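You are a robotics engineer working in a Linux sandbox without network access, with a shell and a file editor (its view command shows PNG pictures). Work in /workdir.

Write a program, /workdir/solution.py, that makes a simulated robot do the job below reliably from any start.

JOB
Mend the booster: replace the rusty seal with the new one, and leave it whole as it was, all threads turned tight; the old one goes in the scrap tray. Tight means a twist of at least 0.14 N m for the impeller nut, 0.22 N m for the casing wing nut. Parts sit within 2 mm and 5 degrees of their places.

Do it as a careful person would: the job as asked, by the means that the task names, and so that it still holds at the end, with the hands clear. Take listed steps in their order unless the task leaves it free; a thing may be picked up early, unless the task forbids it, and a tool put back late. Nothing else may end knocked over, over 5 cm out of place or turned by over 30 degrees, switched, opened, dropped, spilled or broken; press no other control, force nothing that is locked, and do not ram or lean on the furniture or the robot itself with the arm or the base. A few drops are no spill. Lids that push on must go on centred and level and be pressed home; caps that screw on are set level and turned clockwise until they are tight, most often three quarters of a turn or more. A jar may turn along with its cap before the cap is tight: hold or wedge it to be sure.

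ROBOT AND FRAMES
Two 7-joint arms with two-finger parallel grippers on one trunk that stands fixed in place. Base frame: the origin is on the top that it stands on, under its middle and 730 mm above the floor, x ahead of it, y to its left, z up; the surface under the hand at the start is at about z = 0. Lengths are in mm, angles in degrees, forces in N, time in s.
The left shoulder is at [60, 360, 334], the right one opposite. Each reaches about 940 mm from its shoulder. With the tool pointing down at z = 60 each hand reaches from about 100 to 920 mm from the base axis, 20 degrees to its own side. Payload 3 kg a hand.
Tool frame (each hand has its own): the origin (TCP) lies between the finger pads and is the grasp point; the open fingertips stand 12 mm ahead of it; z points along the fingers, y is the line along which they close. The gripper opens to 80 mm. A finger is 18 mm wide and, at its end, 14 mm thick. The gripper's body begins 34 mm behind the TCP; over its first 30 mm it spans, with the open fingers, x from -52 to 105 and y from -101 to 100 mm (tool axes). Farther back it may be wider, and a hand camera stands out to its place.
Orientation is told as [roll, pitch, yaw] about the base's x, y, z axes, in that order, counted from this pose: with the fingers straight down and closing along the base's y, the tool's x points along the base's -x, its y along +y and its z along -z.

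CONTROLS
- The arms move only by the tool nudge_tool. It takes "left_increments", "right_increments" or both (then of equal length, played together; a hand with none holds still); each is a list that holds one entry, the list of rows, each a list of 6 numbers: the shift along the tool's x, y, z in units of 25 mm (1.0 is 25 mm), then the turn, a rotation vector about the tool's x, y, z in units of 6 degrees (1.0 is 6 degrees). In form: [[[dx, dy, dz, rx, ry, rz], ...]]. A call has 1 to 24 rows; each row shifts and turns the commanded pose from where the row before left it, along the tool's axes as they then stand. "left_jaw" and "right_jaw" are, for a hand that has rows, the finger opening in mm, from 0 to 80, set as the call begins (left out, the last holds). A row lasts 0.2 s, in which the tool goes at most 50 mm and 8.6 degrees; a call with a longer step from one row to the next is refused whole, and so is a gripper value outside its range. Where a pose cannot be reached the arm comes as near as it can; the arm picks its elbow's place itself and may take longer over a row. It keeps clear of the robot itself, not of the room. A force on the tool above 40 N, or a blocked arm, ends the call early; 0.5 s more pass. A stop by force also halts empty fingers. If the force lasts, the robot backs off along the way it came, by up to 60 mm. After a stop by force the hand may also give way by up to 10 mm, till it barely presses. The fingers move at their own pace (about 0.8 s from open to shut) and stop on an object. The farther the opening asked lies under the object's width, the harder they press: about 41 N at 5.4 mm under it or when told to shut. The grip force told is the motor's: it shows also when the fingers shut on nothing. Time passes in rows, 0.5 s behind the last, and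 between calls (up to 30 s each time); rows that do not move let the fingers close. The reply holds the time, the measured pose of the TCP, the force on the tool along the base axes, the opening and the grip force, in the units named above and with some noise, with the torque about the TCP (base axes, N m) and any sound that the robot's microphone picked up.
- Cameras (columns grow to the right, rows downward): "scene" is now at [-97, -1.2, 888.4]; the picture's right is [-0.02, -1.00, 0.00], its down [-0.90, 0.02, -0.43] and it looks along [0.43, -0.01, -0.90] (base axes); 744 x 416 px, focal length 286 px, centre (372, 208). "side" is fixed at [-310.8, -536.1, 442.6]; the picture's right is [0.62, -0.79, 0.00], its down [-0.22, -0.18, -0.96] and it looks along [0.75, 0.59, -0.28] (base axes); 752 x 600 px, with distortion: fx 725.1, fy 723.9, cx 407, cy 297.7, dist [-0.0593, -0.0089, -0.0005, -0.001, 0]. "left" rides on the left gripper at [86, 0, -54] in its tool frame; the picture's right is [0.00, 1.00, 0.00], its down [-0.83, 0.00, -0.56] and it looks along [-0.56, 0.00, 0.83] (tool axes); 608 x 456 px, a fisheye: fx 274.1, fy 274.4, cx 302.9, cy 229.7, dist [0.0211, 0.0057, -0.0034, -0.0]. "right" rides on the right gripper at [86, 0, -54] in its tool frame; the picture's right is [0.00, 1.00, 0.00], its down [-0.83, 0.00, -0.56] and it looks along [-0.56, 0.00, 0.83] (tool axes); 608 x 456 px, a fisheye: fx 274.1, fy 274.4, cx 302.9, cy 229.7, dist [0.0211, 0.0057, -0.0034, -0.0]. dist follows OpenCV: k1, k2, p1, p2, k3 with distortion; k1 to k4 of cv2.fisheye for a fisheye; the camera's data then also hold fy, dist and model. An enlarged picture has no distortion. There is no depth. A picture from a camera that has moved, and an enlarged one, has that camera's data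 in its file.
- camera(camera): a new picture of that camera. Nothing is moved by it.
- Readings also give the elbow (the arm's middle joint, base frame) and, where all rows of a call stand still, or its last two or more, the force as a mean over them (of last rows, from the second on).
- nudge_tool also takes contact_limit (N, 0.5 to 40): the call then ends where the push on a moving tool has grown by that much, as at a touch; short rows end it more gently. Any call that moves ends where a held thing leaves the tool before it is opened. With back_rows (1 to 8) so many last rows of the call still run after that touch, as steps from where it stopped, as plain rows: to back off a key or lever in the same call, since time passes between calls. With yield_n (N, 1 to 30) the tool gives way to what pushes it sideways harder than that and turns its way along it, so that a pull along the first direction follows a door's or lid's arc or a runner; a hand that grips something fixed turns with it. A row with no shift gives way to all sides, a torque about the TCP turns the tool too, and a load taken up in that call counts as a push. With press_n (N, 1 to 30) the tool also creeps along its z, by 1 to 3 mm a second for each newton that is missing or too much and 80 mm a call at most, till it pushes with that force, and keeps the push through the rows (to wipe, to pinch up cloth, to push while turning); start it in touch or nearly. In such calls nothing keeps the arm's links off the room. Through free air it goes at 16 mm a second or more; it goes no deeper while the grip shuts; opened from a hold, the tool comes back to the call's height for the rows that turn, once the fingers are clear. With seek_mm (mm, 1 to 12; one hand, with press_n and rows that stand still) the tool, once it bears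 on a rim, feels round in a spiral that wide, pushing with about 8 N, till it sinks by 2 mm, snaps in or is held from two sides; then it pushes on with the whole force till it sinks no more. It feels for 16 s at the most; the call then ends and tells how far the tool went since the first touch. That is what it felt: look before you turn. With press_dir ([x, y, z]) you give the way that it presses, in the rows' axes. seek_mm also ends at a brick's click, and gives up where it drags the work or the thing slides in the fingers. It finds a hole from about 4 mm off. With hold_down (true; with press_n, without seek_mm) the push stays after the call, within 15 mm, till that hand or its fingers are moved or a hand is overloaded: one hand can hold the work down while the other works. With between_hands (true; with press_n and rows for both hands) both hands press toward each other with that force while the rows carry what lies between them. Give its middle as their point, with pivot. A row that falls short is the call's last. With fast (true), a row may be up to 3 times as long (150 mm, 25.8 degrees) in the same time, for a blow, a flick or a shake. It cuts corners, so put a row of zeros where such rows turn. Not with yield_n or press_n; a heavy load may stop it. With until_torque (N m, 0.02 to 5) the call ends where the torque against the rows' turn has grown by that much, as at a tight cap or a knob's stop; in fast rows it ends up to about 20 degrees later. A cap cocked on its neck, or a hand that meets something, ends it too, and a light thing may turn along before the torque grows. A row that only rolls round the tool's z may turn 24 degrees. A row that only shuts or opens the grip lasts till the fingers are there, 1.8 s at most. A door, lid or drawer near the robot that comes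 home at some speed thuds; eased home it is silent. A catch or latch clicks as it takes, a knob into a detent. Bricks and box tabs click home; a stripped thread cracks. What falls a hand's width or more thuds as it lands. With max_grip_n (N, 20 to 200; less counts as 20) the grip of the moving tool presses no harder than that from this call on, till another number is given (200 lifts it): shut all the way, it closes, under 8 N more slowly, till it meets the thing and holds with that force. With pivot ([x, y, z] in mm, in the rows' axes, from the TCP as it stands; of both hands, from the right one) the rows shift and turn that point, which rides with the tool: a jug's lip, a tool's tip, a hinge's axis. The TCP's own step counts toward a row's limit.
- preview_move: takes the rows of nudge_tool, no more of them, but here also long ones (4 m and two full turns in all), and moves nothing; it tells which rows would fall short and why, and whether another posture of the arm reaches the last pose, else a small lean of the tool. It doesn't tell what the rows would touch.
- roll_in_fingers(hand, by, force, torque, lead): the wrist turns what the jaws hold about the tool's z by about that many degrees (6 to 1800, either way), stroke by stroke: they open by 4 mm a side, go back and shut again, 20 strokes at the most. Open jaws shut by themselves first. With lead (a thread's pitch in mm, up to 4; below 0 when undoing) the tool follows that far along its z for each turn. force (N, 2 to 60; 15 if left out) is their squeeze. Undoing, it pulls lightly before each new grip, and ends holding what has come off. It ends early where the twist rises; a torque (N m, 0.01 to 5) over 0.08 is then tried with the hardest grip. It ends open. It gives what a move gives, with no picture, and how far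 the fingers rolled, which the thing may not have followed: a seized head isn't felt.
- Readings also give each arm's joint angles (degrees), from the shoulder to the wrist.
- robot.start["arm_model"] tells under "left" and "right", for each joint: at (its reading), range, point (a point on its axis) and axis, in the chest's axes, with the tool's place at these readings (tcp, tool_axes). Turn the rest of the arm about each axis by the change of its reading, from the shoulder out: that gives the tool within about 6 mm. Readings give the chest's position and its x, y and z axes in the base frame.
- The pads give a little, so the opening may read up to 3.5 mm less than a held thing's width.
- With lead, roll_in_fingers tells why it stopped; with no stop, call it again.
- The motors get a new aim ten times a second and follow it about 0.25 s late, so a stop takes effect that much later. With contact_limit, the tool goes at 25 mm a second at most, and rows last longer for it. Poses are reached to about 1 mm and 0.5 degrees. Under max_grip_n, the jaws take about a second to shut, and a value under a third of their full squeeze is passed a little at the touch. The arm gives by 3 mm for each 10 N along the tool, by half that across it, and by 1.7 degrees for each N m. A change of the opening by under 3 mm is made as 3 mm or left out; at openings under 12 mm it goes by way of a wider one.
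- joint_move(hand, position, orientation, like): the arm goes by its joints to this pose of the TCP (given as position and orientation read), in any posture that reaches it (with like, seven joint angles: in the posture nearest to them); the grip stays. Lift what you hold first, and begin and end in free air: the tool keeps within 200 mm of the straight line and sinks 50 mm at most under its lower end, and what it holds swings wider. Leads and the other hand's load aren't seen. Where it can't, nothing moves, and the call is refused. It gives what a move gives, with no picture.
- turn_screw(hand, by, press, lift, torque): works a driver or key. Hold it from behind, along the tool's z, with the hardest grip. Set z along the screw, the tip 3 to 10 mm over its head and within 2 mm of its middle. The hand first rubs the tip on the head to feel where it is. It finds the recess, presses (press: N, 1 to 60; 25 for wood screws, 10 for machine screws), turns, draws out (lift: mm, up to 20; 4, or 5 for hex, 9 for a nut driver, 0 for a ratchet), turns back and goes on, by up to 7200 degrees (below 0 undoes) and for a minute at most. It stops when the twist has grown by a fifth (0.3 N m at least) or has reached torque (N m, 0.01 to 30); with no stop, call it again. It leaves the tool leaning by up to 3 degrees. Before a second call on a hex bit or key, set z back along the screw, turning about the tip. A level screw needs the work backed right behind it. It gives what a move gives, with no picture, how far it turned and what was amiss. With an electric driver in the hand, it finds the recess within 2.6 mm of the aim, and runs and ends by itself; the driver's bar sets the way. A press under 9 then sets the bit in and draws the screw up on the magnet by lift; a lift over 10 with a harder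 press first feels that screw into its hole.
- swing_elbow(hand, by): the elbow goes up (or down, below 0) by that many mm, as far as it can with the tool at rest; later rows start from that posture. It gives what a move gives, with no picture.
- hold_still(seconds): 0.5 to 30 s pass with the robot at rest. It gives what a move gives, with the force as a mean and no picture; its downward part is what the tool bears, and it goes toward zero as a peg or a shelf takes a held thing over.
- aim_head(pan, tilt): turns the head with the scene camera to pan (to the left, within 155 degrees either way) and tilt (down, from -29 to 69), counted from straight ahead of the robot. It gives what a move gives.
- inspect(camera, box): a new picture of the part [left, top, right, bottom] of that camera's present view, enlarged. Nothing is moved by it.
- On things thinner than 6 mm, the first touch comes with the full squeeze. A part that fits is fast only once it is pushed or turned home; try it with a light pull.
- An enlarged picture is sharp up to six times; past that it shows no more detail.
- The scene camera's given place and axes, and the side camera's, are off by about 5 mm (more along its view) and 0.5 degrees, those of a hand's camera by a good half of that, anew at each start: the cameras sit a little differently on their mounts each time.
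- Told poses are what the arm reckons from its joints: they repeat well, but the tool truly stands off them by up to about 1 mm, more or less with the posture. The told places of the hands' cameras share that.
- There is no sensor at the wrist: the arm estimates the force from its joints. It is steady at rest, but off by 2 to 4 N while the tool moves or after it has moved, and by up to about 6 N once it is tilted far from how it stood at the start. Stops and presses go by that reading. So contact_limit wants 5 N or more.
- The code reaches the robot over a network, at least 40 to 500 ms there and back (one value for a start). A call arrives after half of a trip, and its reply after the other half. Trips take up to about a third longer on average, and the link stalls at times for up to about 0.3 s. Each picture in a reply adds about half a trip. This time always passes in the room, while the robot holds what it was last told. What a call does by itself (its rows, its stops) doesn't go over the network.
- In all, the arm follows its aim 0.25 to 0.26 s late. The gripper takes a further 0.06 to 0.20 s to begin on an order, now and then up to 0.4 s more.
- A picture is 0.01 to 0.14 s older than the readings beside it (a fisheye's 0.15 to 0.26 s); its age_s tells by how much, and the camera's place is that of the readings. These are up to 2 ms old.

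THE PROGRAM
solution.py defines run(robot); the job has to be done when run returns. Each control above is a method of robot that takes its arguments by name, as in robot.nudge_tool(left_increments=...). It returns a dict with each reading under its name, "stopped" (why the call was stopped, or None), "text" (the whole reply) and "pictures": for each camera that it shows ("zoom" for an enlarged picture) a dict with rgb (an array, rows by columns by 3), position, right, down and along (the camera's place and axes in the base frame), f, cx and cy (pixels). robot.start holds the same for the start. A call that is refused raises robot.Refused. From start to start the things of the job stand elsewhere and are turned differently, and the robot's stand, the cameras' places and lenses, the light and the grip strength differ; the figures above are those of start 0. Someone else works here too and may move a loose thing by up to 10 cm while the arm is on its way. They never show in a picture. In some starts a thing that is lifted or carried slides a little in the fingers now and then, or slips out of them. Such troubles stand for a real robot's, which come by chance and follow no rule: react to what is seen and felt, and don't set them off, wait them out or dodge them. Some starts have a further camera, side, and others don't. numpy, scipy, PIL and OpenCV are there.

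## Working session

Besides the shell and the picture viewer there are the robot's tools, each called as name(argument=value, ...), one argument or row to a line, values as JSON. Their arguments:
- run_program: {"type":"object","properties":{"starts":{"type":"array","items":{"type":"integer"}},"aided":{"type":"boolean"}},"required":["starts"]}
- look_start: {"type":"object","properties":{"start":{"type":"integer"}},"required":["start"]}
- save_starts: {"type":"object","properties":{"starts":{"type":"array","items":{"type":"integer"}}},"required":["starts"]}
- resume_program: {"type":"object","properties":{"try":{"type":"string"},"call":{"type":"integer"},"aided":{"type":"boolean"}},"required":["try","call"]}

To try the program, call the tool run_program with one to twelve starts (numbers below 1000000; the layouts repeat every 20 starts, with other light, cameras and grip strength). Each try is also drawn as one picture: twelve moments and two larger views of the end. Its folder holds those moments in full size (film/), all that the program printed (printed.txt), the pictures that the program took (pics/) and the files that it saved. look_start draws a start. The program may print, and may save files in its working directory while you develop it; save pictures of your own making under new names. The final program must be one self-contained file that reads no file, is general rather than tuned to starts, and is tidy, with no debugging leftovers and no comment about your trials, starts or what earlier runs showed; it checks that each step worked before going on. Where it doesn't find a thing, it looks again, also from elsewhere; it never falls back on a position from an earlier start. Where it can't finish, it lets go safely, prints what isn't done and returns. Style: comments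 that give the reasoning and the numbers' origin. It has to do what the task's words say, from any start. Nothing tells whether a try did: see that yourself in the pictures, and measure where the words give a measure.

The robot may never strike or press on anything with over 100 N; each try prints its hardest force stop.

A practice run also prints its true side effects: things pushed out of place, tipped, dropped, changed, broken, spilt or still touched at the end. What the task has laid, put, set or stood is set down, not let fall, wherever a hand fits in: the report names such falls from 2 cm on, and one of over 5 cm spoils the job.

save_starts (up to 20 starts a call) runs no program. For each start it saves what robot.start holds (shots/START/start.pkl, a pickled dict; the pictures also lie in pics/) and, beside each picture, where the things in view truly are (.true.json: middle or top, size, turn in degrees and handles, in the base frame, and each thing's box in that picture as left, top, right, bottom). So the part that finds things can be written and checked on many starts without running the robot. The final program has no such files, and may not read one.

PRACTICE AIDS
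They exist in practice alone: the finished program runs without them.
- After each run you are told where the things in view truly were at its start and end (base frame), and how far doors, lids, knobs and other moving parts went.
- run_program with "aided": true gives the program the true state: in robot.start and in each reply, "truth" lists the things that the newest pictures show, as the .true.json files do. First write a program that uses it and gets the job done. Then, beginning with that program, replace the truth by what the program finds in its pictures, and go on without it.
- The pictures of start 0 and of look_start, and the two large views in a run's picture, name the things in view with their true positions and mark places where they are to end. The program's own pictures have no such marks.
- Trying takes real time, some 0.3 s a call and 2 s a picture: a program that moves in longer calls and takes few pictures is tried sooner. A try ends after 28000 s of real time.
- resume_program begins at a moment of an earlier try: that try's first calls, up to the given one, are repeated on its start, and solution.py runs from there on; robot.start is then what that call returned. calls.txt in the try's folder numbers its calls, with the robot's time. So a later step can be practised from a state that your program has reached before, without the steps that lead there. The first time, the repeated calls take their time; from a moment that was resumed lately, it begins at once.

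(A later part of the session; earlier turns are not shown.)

View /tmp/m0.png

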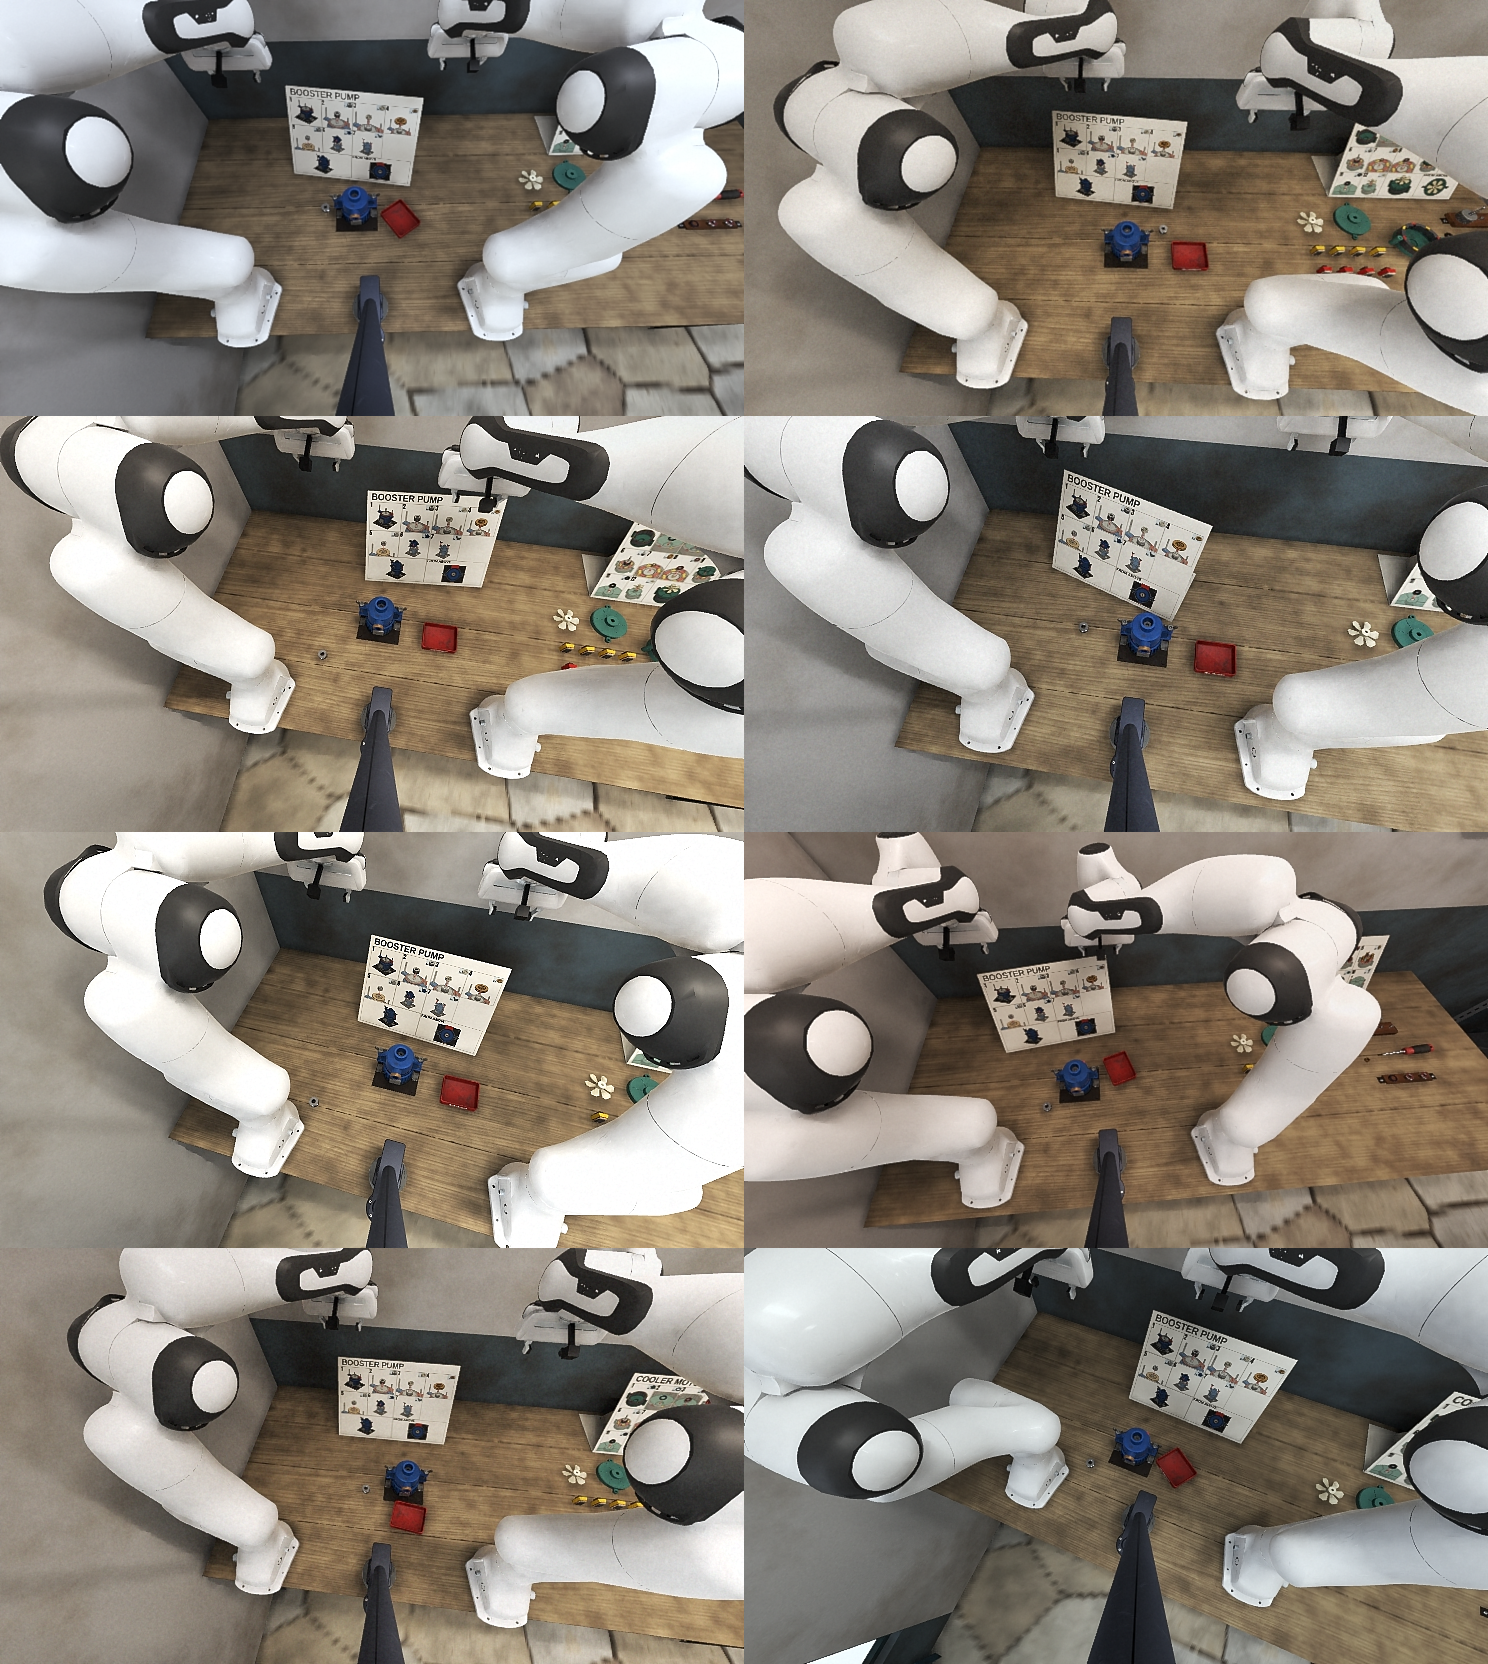

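View /tmp/m1.png

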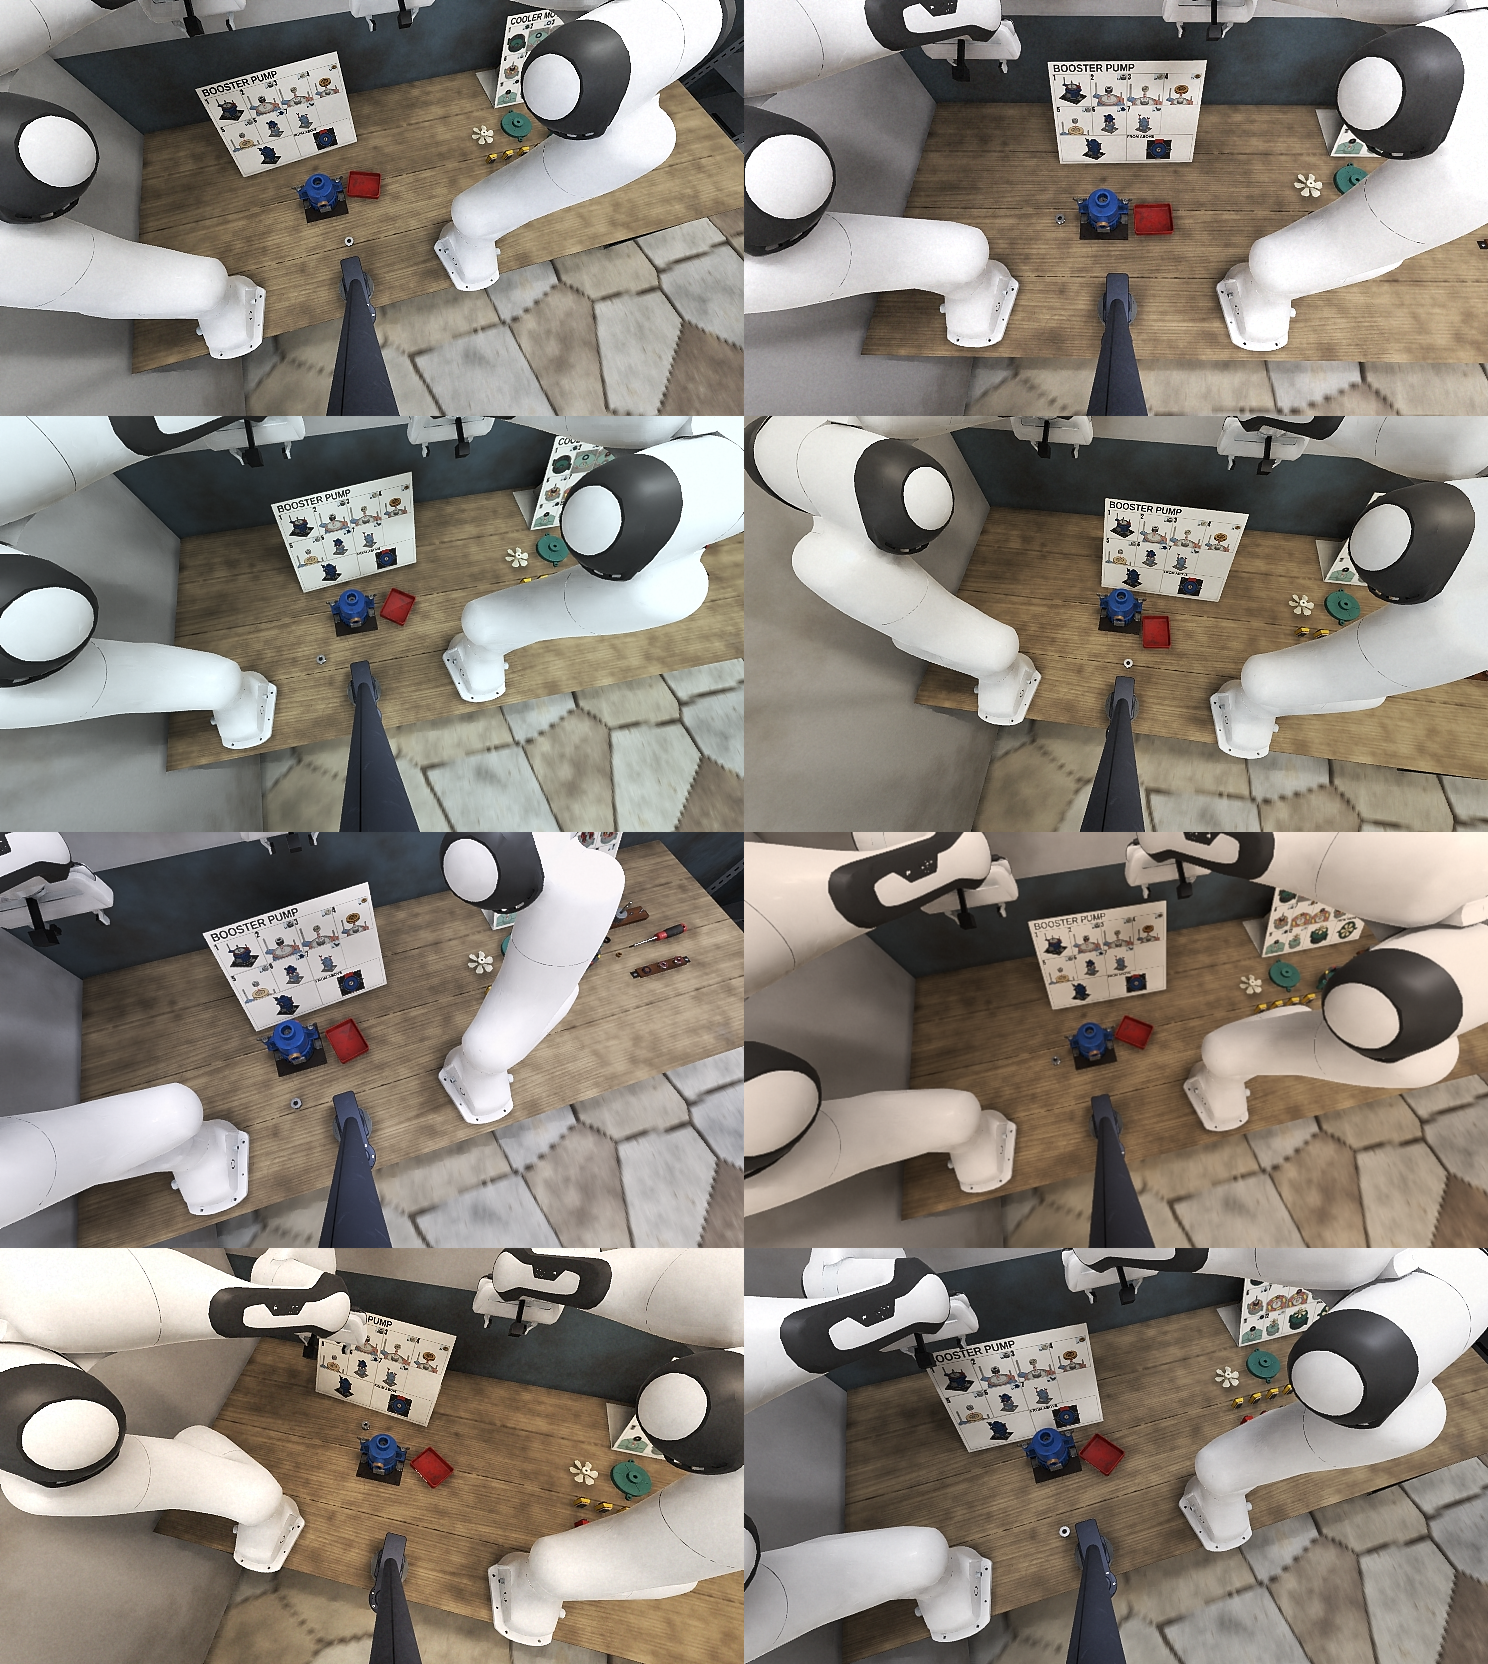

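View /tmp/m2.png

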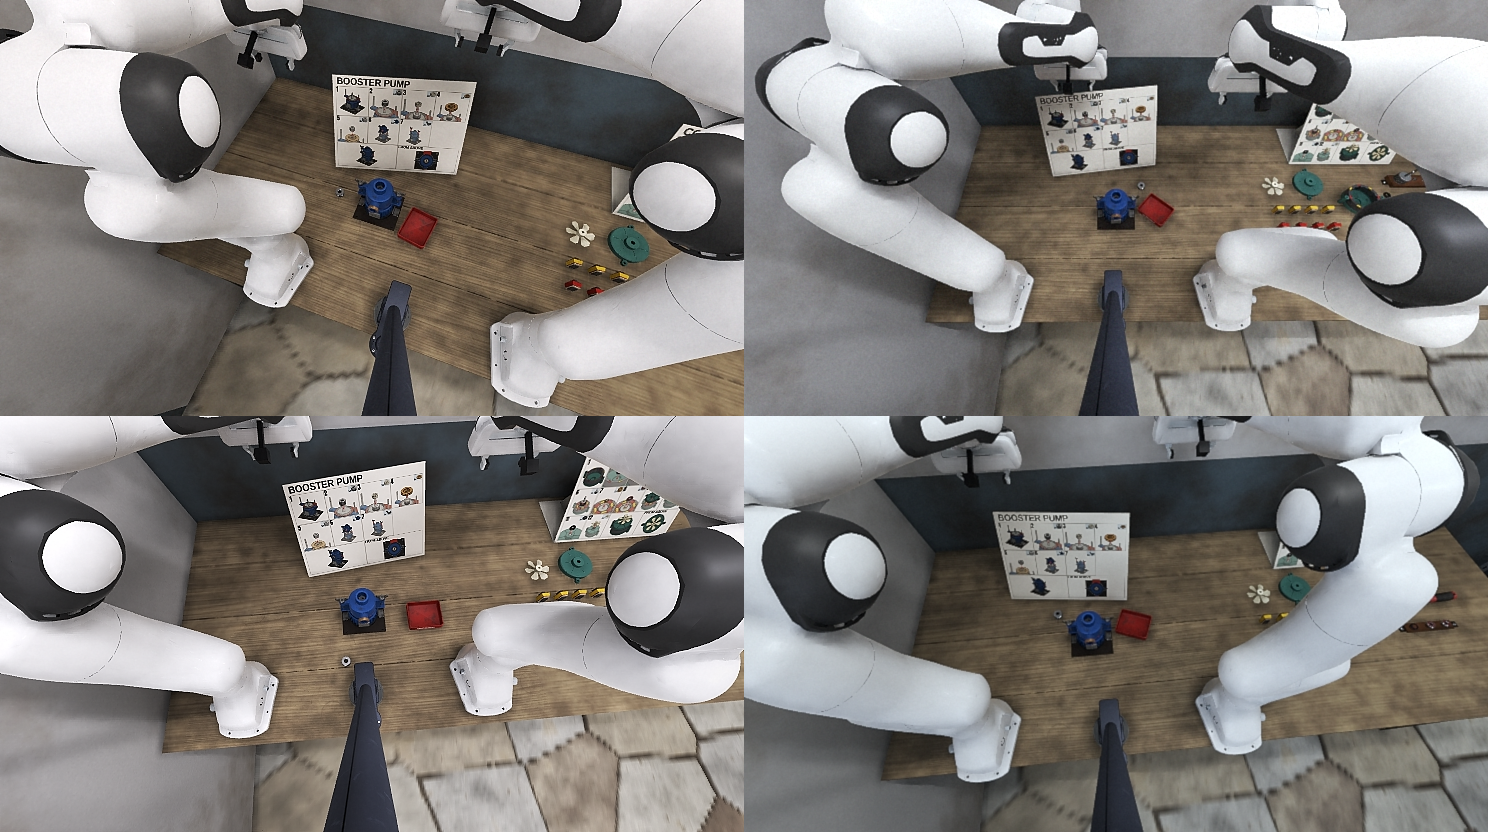

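```bash
mkdir -p /workdir/dev; cd /workdir; cat > dev/base.py <<'E'
import math, json, pickle
import numpy as np, cv2
from scipy.spatial.transform import Rotation as Rot
R0=np.diag([-1.,1.,-1.])
def Rof(rpy): return Rot.from_euler('xyz',rpy,degrees=True).as_matrix()@R0
def rpyof(R): return Rot.from_matrix(R@R0.T).as_euler('xyz',degrees=True)
class Arm:
    def __init__(s,robot,hand):
        s.r=robot;s.h=hand;s.sync(robot.start)
    def sync(s,rep):
        s.last=rep
        s.p=np.array(rep[s.h+'_position'],float);s.R=Rof(rep[s.h+'_orientation'])
    def rows(s,p,R,step=40,ang=8,n=None):
        d=np.asarray(p,float)-s.p; rv=Rot.from_matrix(s.R.T@R).as_rotvec()
        n=n or max(1,math.ceil(np.linalg.norm(d)/step),math.ceil(np.degrees(np.linalg.norm(rv))/ang))
        out=[];Rc=s.R
        for i in range(n):
            out.append(list(Rc.T@d/n/25)+list(np.degrees(rv)/n/6))
            Rc=Rc@Rot.from_rotvec(rv/n).as_matrix()
        return [[float(x) for x in r] for r in out]
    def go(s,p,R=None,jaw=None,step=40,ang=8,n=None,**kw):
        R=s.R if R is None else R
        rows=s.rows(p,R,step,ang,n)
        for i in range(0,len(rows),24):
            a={s.h+'_increments':[rows[i:i+24]]}
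            if jaw is not None:a[s.h+'_jaw']=jaw
            rep=s.r.nudge_tool(**a,**kw)
            s.last=rep
            if rep['stopped']: break
        if rep['stopped']: s.sync(rep)
        else: s.p=np.asarray(p,float);s.R=R
        s.show(rep,'go %s'%np.round(p,1))
        return rep
    def show(s,rep,tag=''):
        h=s.h
        print(tag,'t',rep['time_s'],rep[h+'_position'],rep[h+'_orientation'],'F',rep[h+'_ft_force'],'M',rep[h+'_moment'],'op',rep[h+'_opening'],rep[h+'_gripper_force'],'q',rep[h+'_joint angles'],'stop',rep['stopped'],list(rep.get('pictures',{})))
E
cat dev/base.py > solution.py; cat >> solution.py <<'E'
def run(robot):
    r=robot.inspect(camera='scene',box=[300,55,465,170])
    print(r['text']); print({k:(v.shape if k=='rgb' else v) for k,v in r['pictures']['zoom'].items()})
    r=robot.inspect(camera='scene',box=[305,55,385,120])
    r=robot.inspect(camera='scene',box=[375,55,455,120])
    r=robot.inspect(camera='scene',box=[305,100,385,165])
    r=robot.inspect(camera='scene',box=[375,100,455,165])
    r=robot.inspect(camera='scene',box=[305,170,435,250])
    r=robot.inspect(camera='side',box=[250,280,500,520])
    L=Arm(robot,'left')
    rep=L.go([400,100,380],Rof([0,0,0]))
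    print(rep['text'])
    rep=L.go([400,-10,300],Rof([0,0,0]))
    r=robot.camera(camera='left')
    print(r['text']); print({k:(v.shape if k=='rgb' else v) for k,v in r['pictures']['left'].items()})
    r=robot.inspect(camera='left',box=[150,150,450,375])
    print({k:(v.shape if k=='rgb' else v) for k,v in r['pictures']['zoom'].items()})
    rep=L.go([255,40,200],Rof([0,0,0]))
    r=robot.camera(camera='left')
    r=robot.inspect(camera='left',box=[200,150,400,300])
    print({k:(v.shape if k=='rgb' else v) for k,v in r['pictures']['zoom'].items()})
    rep=L.go([255,98,170],Rof([0,0,0]))
    r=robot.camera(camera='left')
    r=robot.inspect(camera='left',box=[200,200,400,350])
    rep=L.go([253,200,170],Rof([0,0,0]))
    rep=L.go([253,190,70],Rof([0,0,0]))
    r=robot.camera(camera='left')
    r=robot.inspect(camera='left',box=[200,150,400,300])
E
```

```text
(no output)
```

run_program(
  starts=[9],
  aided=true,
)

```text
start 9: the program ran to its end; ended at 19 s after 21 calls; force stops 0; side effects: none; picture: runs/002_start9/film.png
truly, at the start (base frame, mm): new seal middle [253.0, 170.0, 8.0], turned -162.0 degrees; blue booster casing middle [244.0, 40.0, 116.0], turned -90.0 degrees; impeller nut middle [255.0, 40.0, 125.0], turned -90.0 degrees; casing wing nut middle [255.0, 98.0, 137.0], turned -90.0 degrees; casing wing nut middle [255.0, -18.0, 137.0], turned -90.0 degrees; scrap tray top [253.0, -102.0, 4.0], turned 93.0 degrees; booster pump leaflet middle [546.0, -22.0, 133.0], turned -89.0 degrees
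truly, at the end (base frame, mm): new seal middle [253.0, 170.0, 8.0], turned -162.0 degrees; blue booster casing middle [244.0, 40.0, 116.0], turned -90.0 degrees; impeller nut middle [255.0, 40.0, 125.0], turned -90.0 degrees; casing wing nut middle [255.0, 98.0, 137.0], turned -90.0 degrees; casing wing nut middle [255.0, -18.0, 137.0], turned -90.0 degrees; scrap tray top [253.0, -102.0, 4.0], turned 93.0 degrees; booster pump leaflet middle [546.0, -22.0, 133.0], turned -89.0 degrees; scrap tray middle [253.0, -102.0, 13.0], turned 93.0 degrees
time_s: 5.9
left_position: [399.7, 100.3, 380.7]
left_orientation: [0.1, 0.0, -0.1]
left_ft_force: [0.2, 0.7, -0.6]
left_moment: [-0.04, -0.05, -0.02]
left_opening: 80.2
left_gripper_force: 0.0
left_joint angles: [15.2, -24.4, 19.7, 135.1, 8.6, 68.3, 30.1]
left_elbow: [-5.1, 349.1, 654.0]
right_position: [607.3, -196.8, 348.2]
right_orientation: [0.0, 0.0, 0.0]
right_ft_force: [0.1, 0.0, -0.1]
right_moment: [-0.02, 0.01, 0.01]
right_opening: 80.2
right_gripper_force: 0.1
right_joint angles: [11.8, 3.3, 4.9, 112.1, -0.3, 64.6, 16.9]
right_elbow: [157.0, -333.1, 644.9]
left joints allow a turn about the tool's z of: [300.0, -120.0]
chest position: [0.0, 0.0, 333.9]
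chest axes: [[1.0, 0.0, 0.0], [0.0, 1.0, 0.0], [0.0, 0.0, 1.0]]
head pan, tilt: [0.7, 66.2]
go [400 -10 300] t 7.7 [399.5, -9.5, 300.1] [0.2, 0.1, -0.1] F [-0.5, 0.7, 0.1] M [-0.03, -0.09, -0.19] op 80.2 0.1 q [17.1, -6.5, 29.8, 130.0, 3.8, 55.8, 44.5] stop None []
taken
{'position': array([313.1,  -9.6, 354.5]), 'right': array([5.0e-04, 1.0e+00, 1.6e-03]), 'down': array([ 0.827 , -0.0013,  0.5622]), 'along': array([ 0.5622,  0.0011, -0.827 ]), 'f': 274.1, 'cx': 302.9, 'cy': 229.7, 'fy': 274.4, 'dist': array([ 0.0211,  0.0057, -0.0034, -0.    ]), 'model': 'fisheye', 'age_s': 0.185, 'rgb': (456, 608, 3)}
{'position': array([313.1,  -9.5, 354.5]), 'right': array([3.0e-04, 1.0e+00, 1.3e-03]), 'down': array([ 0.8269, -0.001 ,  0.5622]), 'along': array([ 0.5622,  0.0009, -0.8269]), 'f': 452.4, 'cx': 311.2, 'cy': 231.3, 'age_s': 0.202, 'rgb': (608, 608, 3)}
go [255  40 200] t 10.6 [254.8, 40.3, 200.1] [-0.1, -0.1, 0.0] F [0.1, 0.0, -0.3] M [0.12, -0.06, -0.08] op 80.2 0.1 q [27.2, -20.1, 34.2, 158.9, 17.7, 39.2, 45.8] stop None []
{'position': array([168.3,  40.8, 254.6]), 'right': array([4.0e-04, 1.0e+00, 1.4e-03]), 'down': array([ 0.8269, -0.0011,  0.5623]), 'along': array([ 0.5623,  0.0009, -0.8269]), 'f': 776.1, 'cx': 313.3, 'cy': 318.9, 'age_s': 0.2, 'rgb': (608, 608, 3)}
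go [255  98 170] t 13.0 [254.7, 97.9, 169.8] [-0.1, 0.0, -0.1] F [-0.6, -0.5, 0.9] M [0.13, -0.18, -0.05] op 80.2 0.0 q [28.4, -23.1, 30.2, 168.2, 21.0, 33.8, 38.8] stop None []
go [253 200 170] t 16.4 [254.8, 199.0, 170.3] [0.2, 0.4, -0.2] F [-0.2, -0.7, 0.3] M [0.16, -0.06, -0.1] op 80.2 0.0 q [-17.5, -98.4, 80.0, 173.7, 80.7, 99.8, -11.4] stop None []
go [253 190  70] t 17.5 [254.5, 198.9, 170.5] [0.2, 0.4, -0.1] F [-0.1, -0.7, 0.3] M [0.17, -0.07, -0.1] op 80.2 0.1 q [-17.5, -98.3, 79.9, 173.7, 80.6, 99.7, -11.3] stop None []
```

```bash
cd /workdir; ls runs/002_start9 runs/002_start9/pics; cat runs/002_start9/calls.txt; head -c 2500 runs/002_start9/printed.txt
```

```text
runs/002_start9:
calls.txt
film
film.png
pics
printed.txt
solution.py

runs/002_start9/pics:
000_left.json
000_left.png
000_right.json
000_right.png
000_scene.json
000_scene.png
000_side.json
000_side.png
001_zoom.json
001_zoom.png
002_zoom.json
002_zoom.png
003_zoom.json
003_zoom.png
004_zoom.json
004_zoom.png
005_zoom.json
005_zoom.png
006_zoom.json
006_zoom.png
007_zoom.json
007_zoom.png
011_left.json
011_left.png
012_zoom.json
012_zoom.png
014_left.json
014_left.png
016_zoom.json
016_zoom.png
018_left.json
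018_left.png
019_zoom.json
019_zoom.png
023_left.json
023_left.png
024_zoom.json
024_zoom.png
1 0.2 s inspect
2 0.8 s inspect
3 1.3 s inspect
4 1.8 s inspect
5 2.3 s inspect
6 2.8 s inspect
7 3.3 s inspect
8 5.9 s nudge_tool
9 7.7 s nudge_tool
10 8.0 s camera
11 8.5 s inspect
12 10.6 s nudge_tool
13 11.0 s camera
14 11.5 s inspect
15 13.0 s nudge_tool
16 13.4 s camera
17 13.9 s inspect
18 16.4 s nudge_tool
19 17.5 s nudge_tool
20 17.8 s camera
21 18.4 s inspect
3.62 times; it has an f, cx and cy of its own
{'position': array([-9.940e+01,  8.000e-01,  8.864e+02]), 'right': array([ 0.0129, -0.9999,  0.    ]), 'down': array([-0.9151, -0.0118, -0.4031]), 'along': array([ 0.4031,  0.0052, -0.9152]), 'f': 1163.6, 'cx': 334.0, 'cy': 553.5, 'age_s': 0.04, 'rgb': (416, 744, 3)}
go [400 100 380] t 5.9 [399.7, 100.3, 380.7] [0.1, 0.0, -0.1] F [0.2, 0.7, -0.6] M [-0.04, -0.05, -0.02] op 80.2 0.0 q [15.2, -24.4, 19.7, 135.1, 8.6, 68.3, 30.1] stop None []
time_s: 5.9
left_position: [399.7, 100.3, 380.7]
left_orientation: [0.1, 0.0, -0.1]
left_ft_force: [0.2, 0.7, -0.6]
left_moment: [-0.04, -0.05, -0.02]
left_opening: 80.2
left_gripper_force: 0.0
left_joint angles: [15.2, -24.4, 19.7, 135.1, 8.6, 68.3, 30.1]
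left_elbow: [-5.1, 349.1, 654.0]
right_position: [607.3, -196.8, 348.2]
right_orientation: [0.0, 0.0, 0.0]
right_ft_force: [0.1, 0.0, -0.1]
right_moment: [-0.02, 0.01, 0.01]
right_opening: 80.2
right_gripper_force: 0.1
right_joint angles: [11.8, 3.3, 4.9, 112.1, -0.3, 64.6, 16.9]
right_elbow: [157.0, -333.1, 644.9]
left joints allow a turn about the tool's z of: [300.0, -120.0]
chest position: [0.0, 0.0, 333.9]
chest axes: [[1.0, 0.0, 0.0], [0.0, 1.0, 0.0], [0.0, 0.0, 1.0]]
head pan, tilt: [0.7, 66.2]
go [400 -10 300] t 7.7 [399.5, -9.5, 300.1] [0.2, 0.1, -0.1] F [-0.5, 0.7, 0.1] M [-0.03, -0.09, -0.19] op 80.2 0.1 q [17.1, -6.5, 29.8, 130.0, 3.8, 55.8, 44.5] stop None []
taken
{'position': array([313.1,  -9.6, 354.5]), 'right': array([5.0e-04, 1.0e+00, 1.6e-03]), 'down': array([ 0.827 , -0.0013,  0.5622]), 'along': array([ 0.5622,  0.0011, -0.827 ]), 'f': 274.1, 'cx': 302.9, 'cy': 229.7, 'fy': 274.4, 'dist': array([ 0.0211,  0.0057, -0.0034, -0.    ]), 'model': 'fisheye', 'age_s': 0.185, 'rgb': (456, 608, 3)}
{'position': array([313.1,  -9.5, 354.5]), 'right': array([3.0e-04, 1.0e+00, 1.3e-03]), 'down': array([ 0.8269, -0.001 ,  0.5622]), 'along': array([ 0.5622,  0.0009, -0.8269]), 'f': 452.4, 'cx': 311.2, 'cy': 231.3, 'age_s': 0.202, 'rgb': (608, 608, 3)}
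go [255  40 200] t 10.6 [254.8, 40.3, 200.1] [-0.1, -0.1, 0.0] F [0.1, 0.0, -0.3] M [0.12, -0.06, -0.08] op 80.2 0.1 q [27.2, -20.1, 34.2, 158.9, 17.7, 39.2, 45.8] stop None []
{'position': array([168.3,  40.8, 254.6]), 'right': array([4.0e-04, 1.0e+00, 1.4e-03]), 'down': array([ 0.8269, -0.0011,  0.5623]), 'along': array([ 0.5623,  0.0009, -0.8269]), 'f': 776.1, 'cx': 313.3, 'cy': 318.9, 'age_s': 0.2, 'rgb': (608, 608, 3)}
go [255  98 170] t 13.0 [254.7, 97.9, 169.8] [
```

View /workdir/runs/002_start9/pics/001_zoom.png

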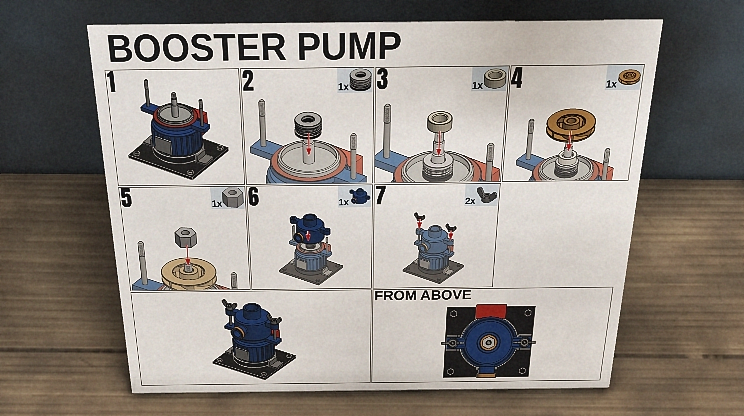

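```bash
cd /workdir; cat > dev/mont.py <<'E'
import sys,cv2,numpy as np
out=sys.argv[1];n=int(sys.argv[2]);sc=float(sys.argv[3]);fs=sys.argv[4:]
ims=[cv2.imread(f) for f in fs]
ims=[cv2.resize(i,None,fx=sc,fy=sc,interpolation=cv2.INTER_AREA if sc<1 else cv2.INTER_CUBIC) for i in ims]
H=max(i.shape[0] for i in ims);W=max(i.shape[1] for i in ims)
R=(len(ims)+n-1)//n
M=np.zeros((R*H,n*W,3),np.uint8)
for k,(i,f) in enumerate(zip(ims,fs)):
    y,x=k//n*H,k%n*W
    M[y:y+i.shape[0],x:x+i.shape[1]]=i
    cv2.putText(M,f.split('/')[-1][:-4],(x+3,y+12),0,0.45,(0,255,255),1)
cv2.imwrite(out,M)
E
P=runs/002_start9/pics; python3 dev/mont.py /tmp/m.png 2 1 $P/00[2-7]_zoom.png; python3 dev/mont.py /tmp/m2.png 3 1 $P/01[1-9]*.png
```

```text
(no output)
```

View /tmp/m.png

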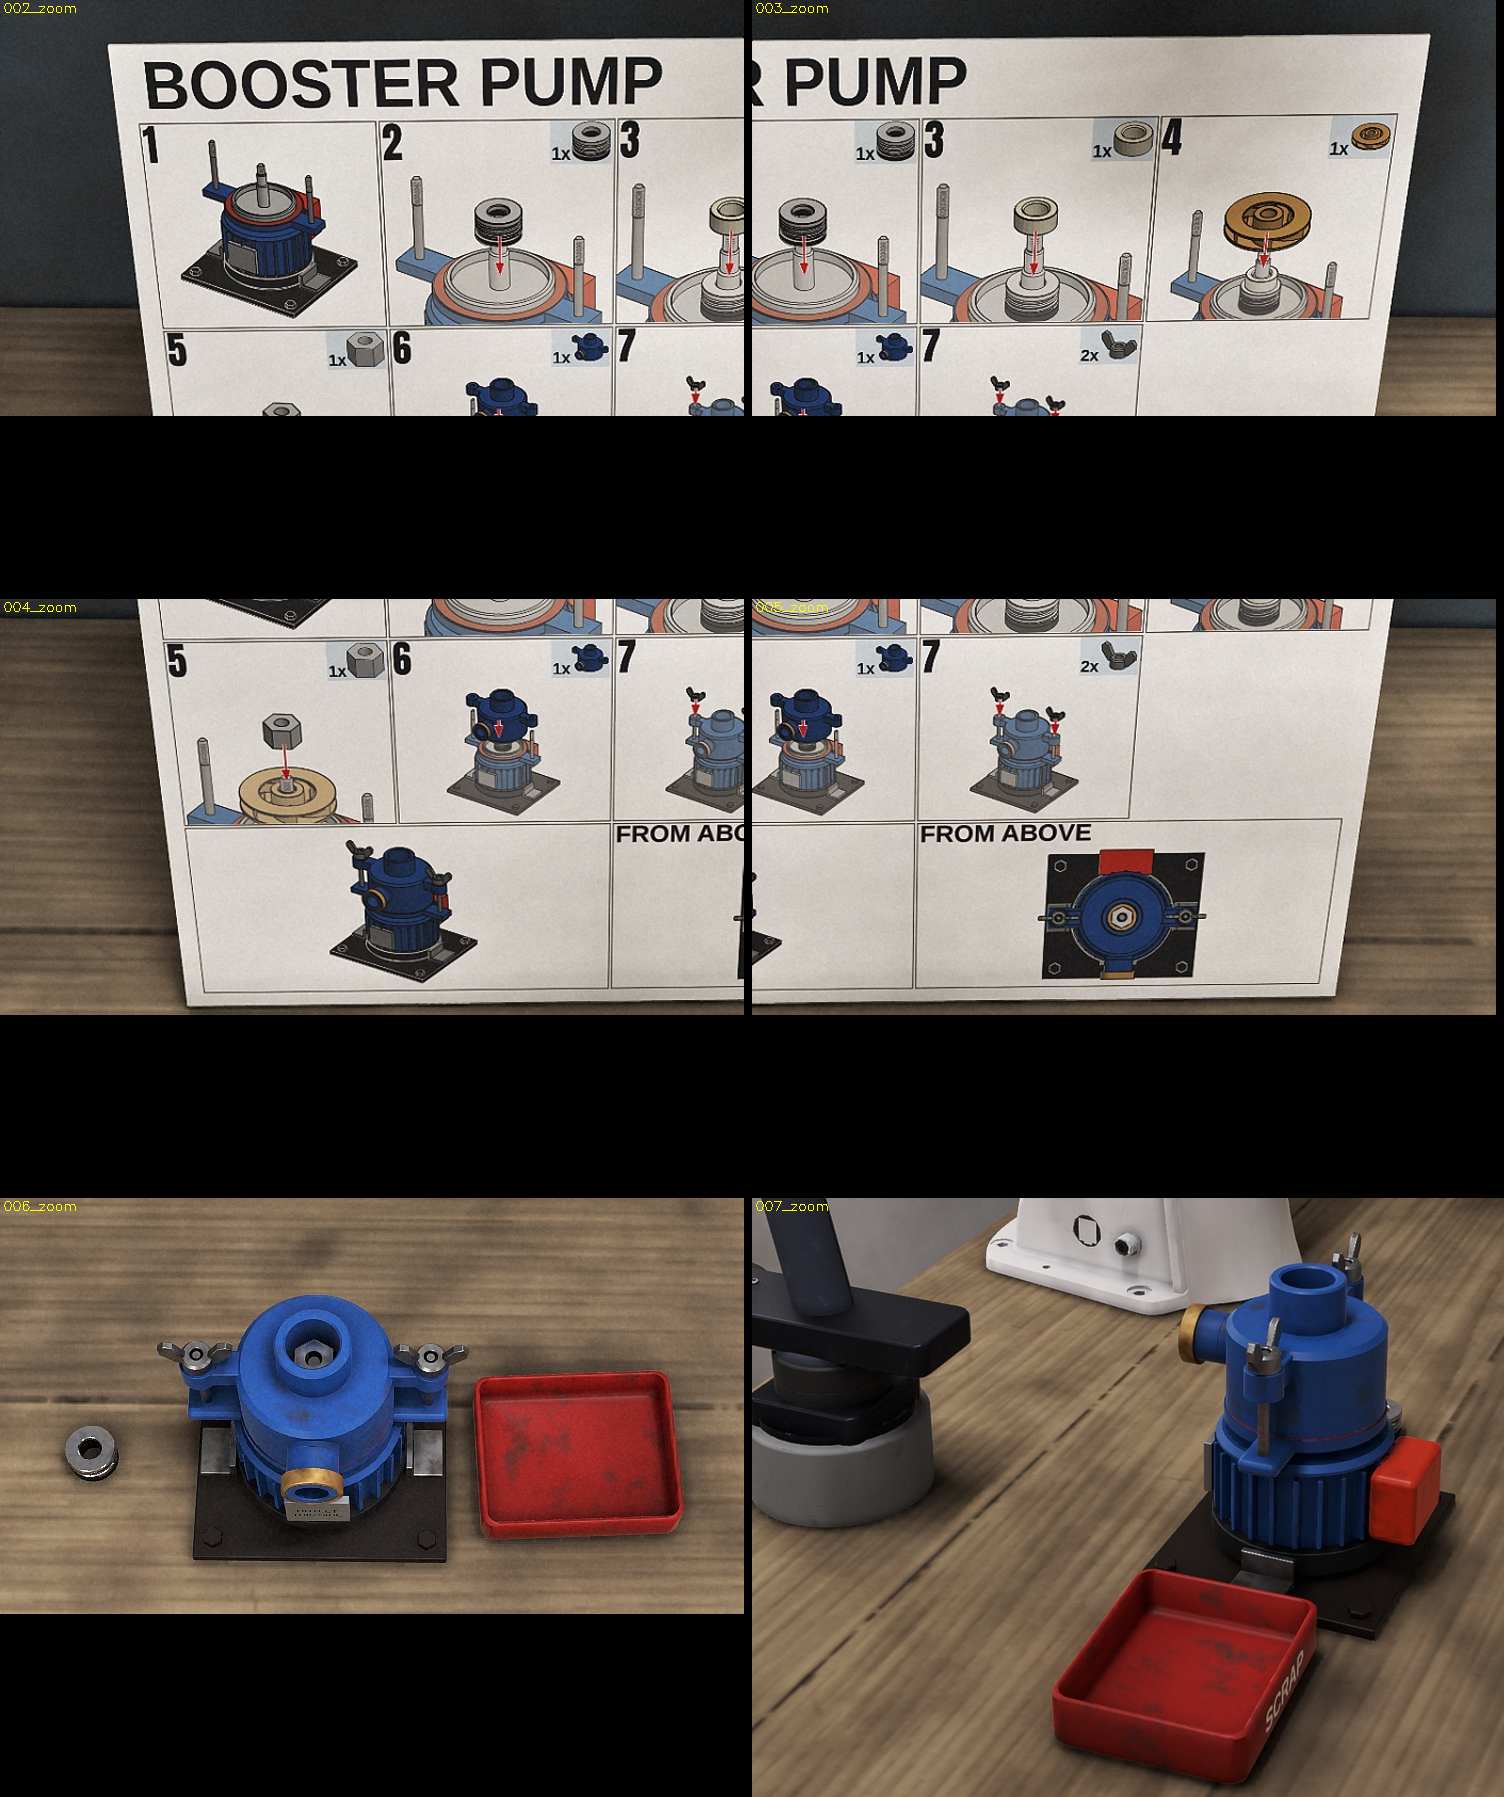

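View /tmp/m2.png

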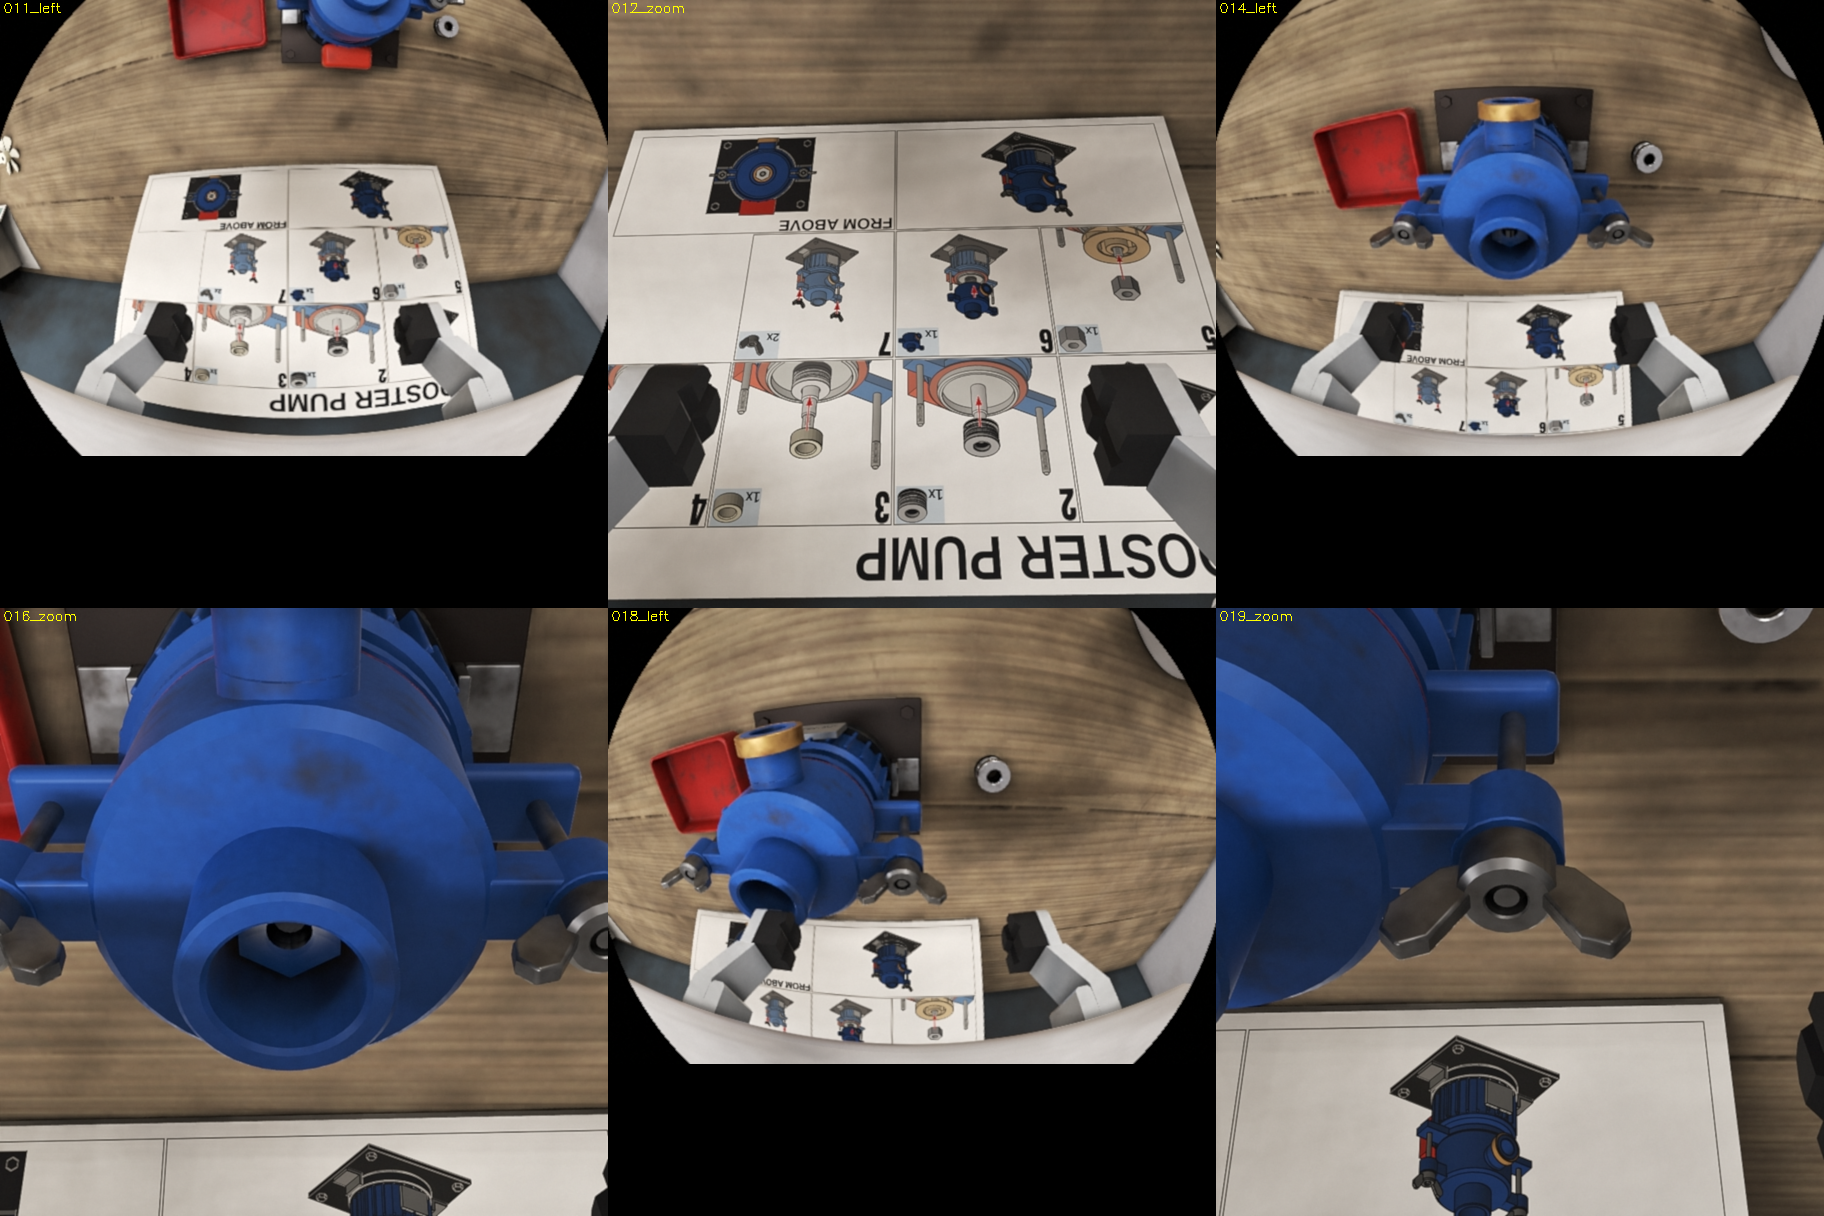

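```bash
cd /workdir; cat >> dev/base.py <<'E'
    def roll(s,deg,dz=0,jaw=None,per=24,**kw):
        # deg: yaw change (ccw from above), dz: up
        n=max(1,math.ceil(abs(deg)/per))
        rows=[[0,0,-dz/n/25,0,0,-deg/n/6]]*n
        a={s.h+'_increments':[rows]}
        if jaw is not None:a[s.h+'_jaw']=jaw
        rep=s.r.nudge_tool(**a,**kw); s.last=rep
        if rep['stopped']: s.sync(rep)
        else:
            s.p=s.p-s.R[:,2]*dz; s.R=s.R@Rot.from_euler('z',-deg,degrees=True).as_matrix()
        s.show(rep,'roll %s'%deg);return rep
    def jaw(s,w,**kw):
        rep=s.r.nudge_tool(**{s.h+'_increments':[[[0]*6]],s.h+'_jaw':w},**kw);s.last=rep
        s.show(rep,'jaw %s'%w);return rep
def truth(rep,names=None):
    for t in rep.get('truth',[]):
        if names is None or any(n in t['name'] for n in names): print('    T',{k:v for k,v in t.items() if k!='box'})
def proj(c,P):
    d=np.asarray(P,float)-c['position'];x,y,z=d@c['right'],d@c['down'],d@c['along']
    if c.get('model')=='fisheye':
        r=np.hypot(x,y);th=np.arctan2(r,z);k=c['dist'];td=th*(1+k[0]*th**2+k[1]*th**4+k[2]*th**6+k[3]*th**8)
        return np.array([c['cx']+c['f']*td*x/r,c['cy']+c['fy']*td*y/r]).T
    return np.array([c['cx']+c['f']*x/z,c['cy']+c.get('fy',c['f'])*y/z]).T
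def zoom(robot,cam,c,P,half):
    u,v=proj(c,P);H,W=c['rgb'].shape[:2]
    return robot.inspect(camera=cam,box=[float(max(0,u-half)),float(max(0,v-half*H/W)),float(min(W,u+half)),float(min(H,v+half*H/W))])
E
cat dev/base.py > solution.py; cat >> solution.py <<'E'
def run(robot):
    A=Arm(robot,'right'); side=robot.start['pictures']['side']
    C=np.array([255.,40,0])
    A.go([400,-100,380],Rof([0,0,45]))
    A.go(C+[0,-58,200],Rof([0,0,90]),jaw=30)
    A.go(C+[0,-58,145],step=15,contact_limit=8)
    r=zoom(robot,'side',side,C+[0,-58,135],63);truth(r)
    r=robot.camera(camera='right')
    r=A.jaw(0,max_grip_n=30)
    print(r['text'])
    r=robot.inspect(camera='right',box=[220,250,380,410])
    for k in range(3):
        for j in range(4):
            r=A.roll(42,0.2)
        print(r['text'])
        r=zoom(robot,'side',side,C+[0,-58,135],63);truth(r,['wing'])
        A.jaw(30)
        A.go(A.p+[0,0,20]); A.roll(-180); A.go(A.p-[0,0,20],contact_limit=8)
        A.jaw(0)
E
```

```text
(no output)
```

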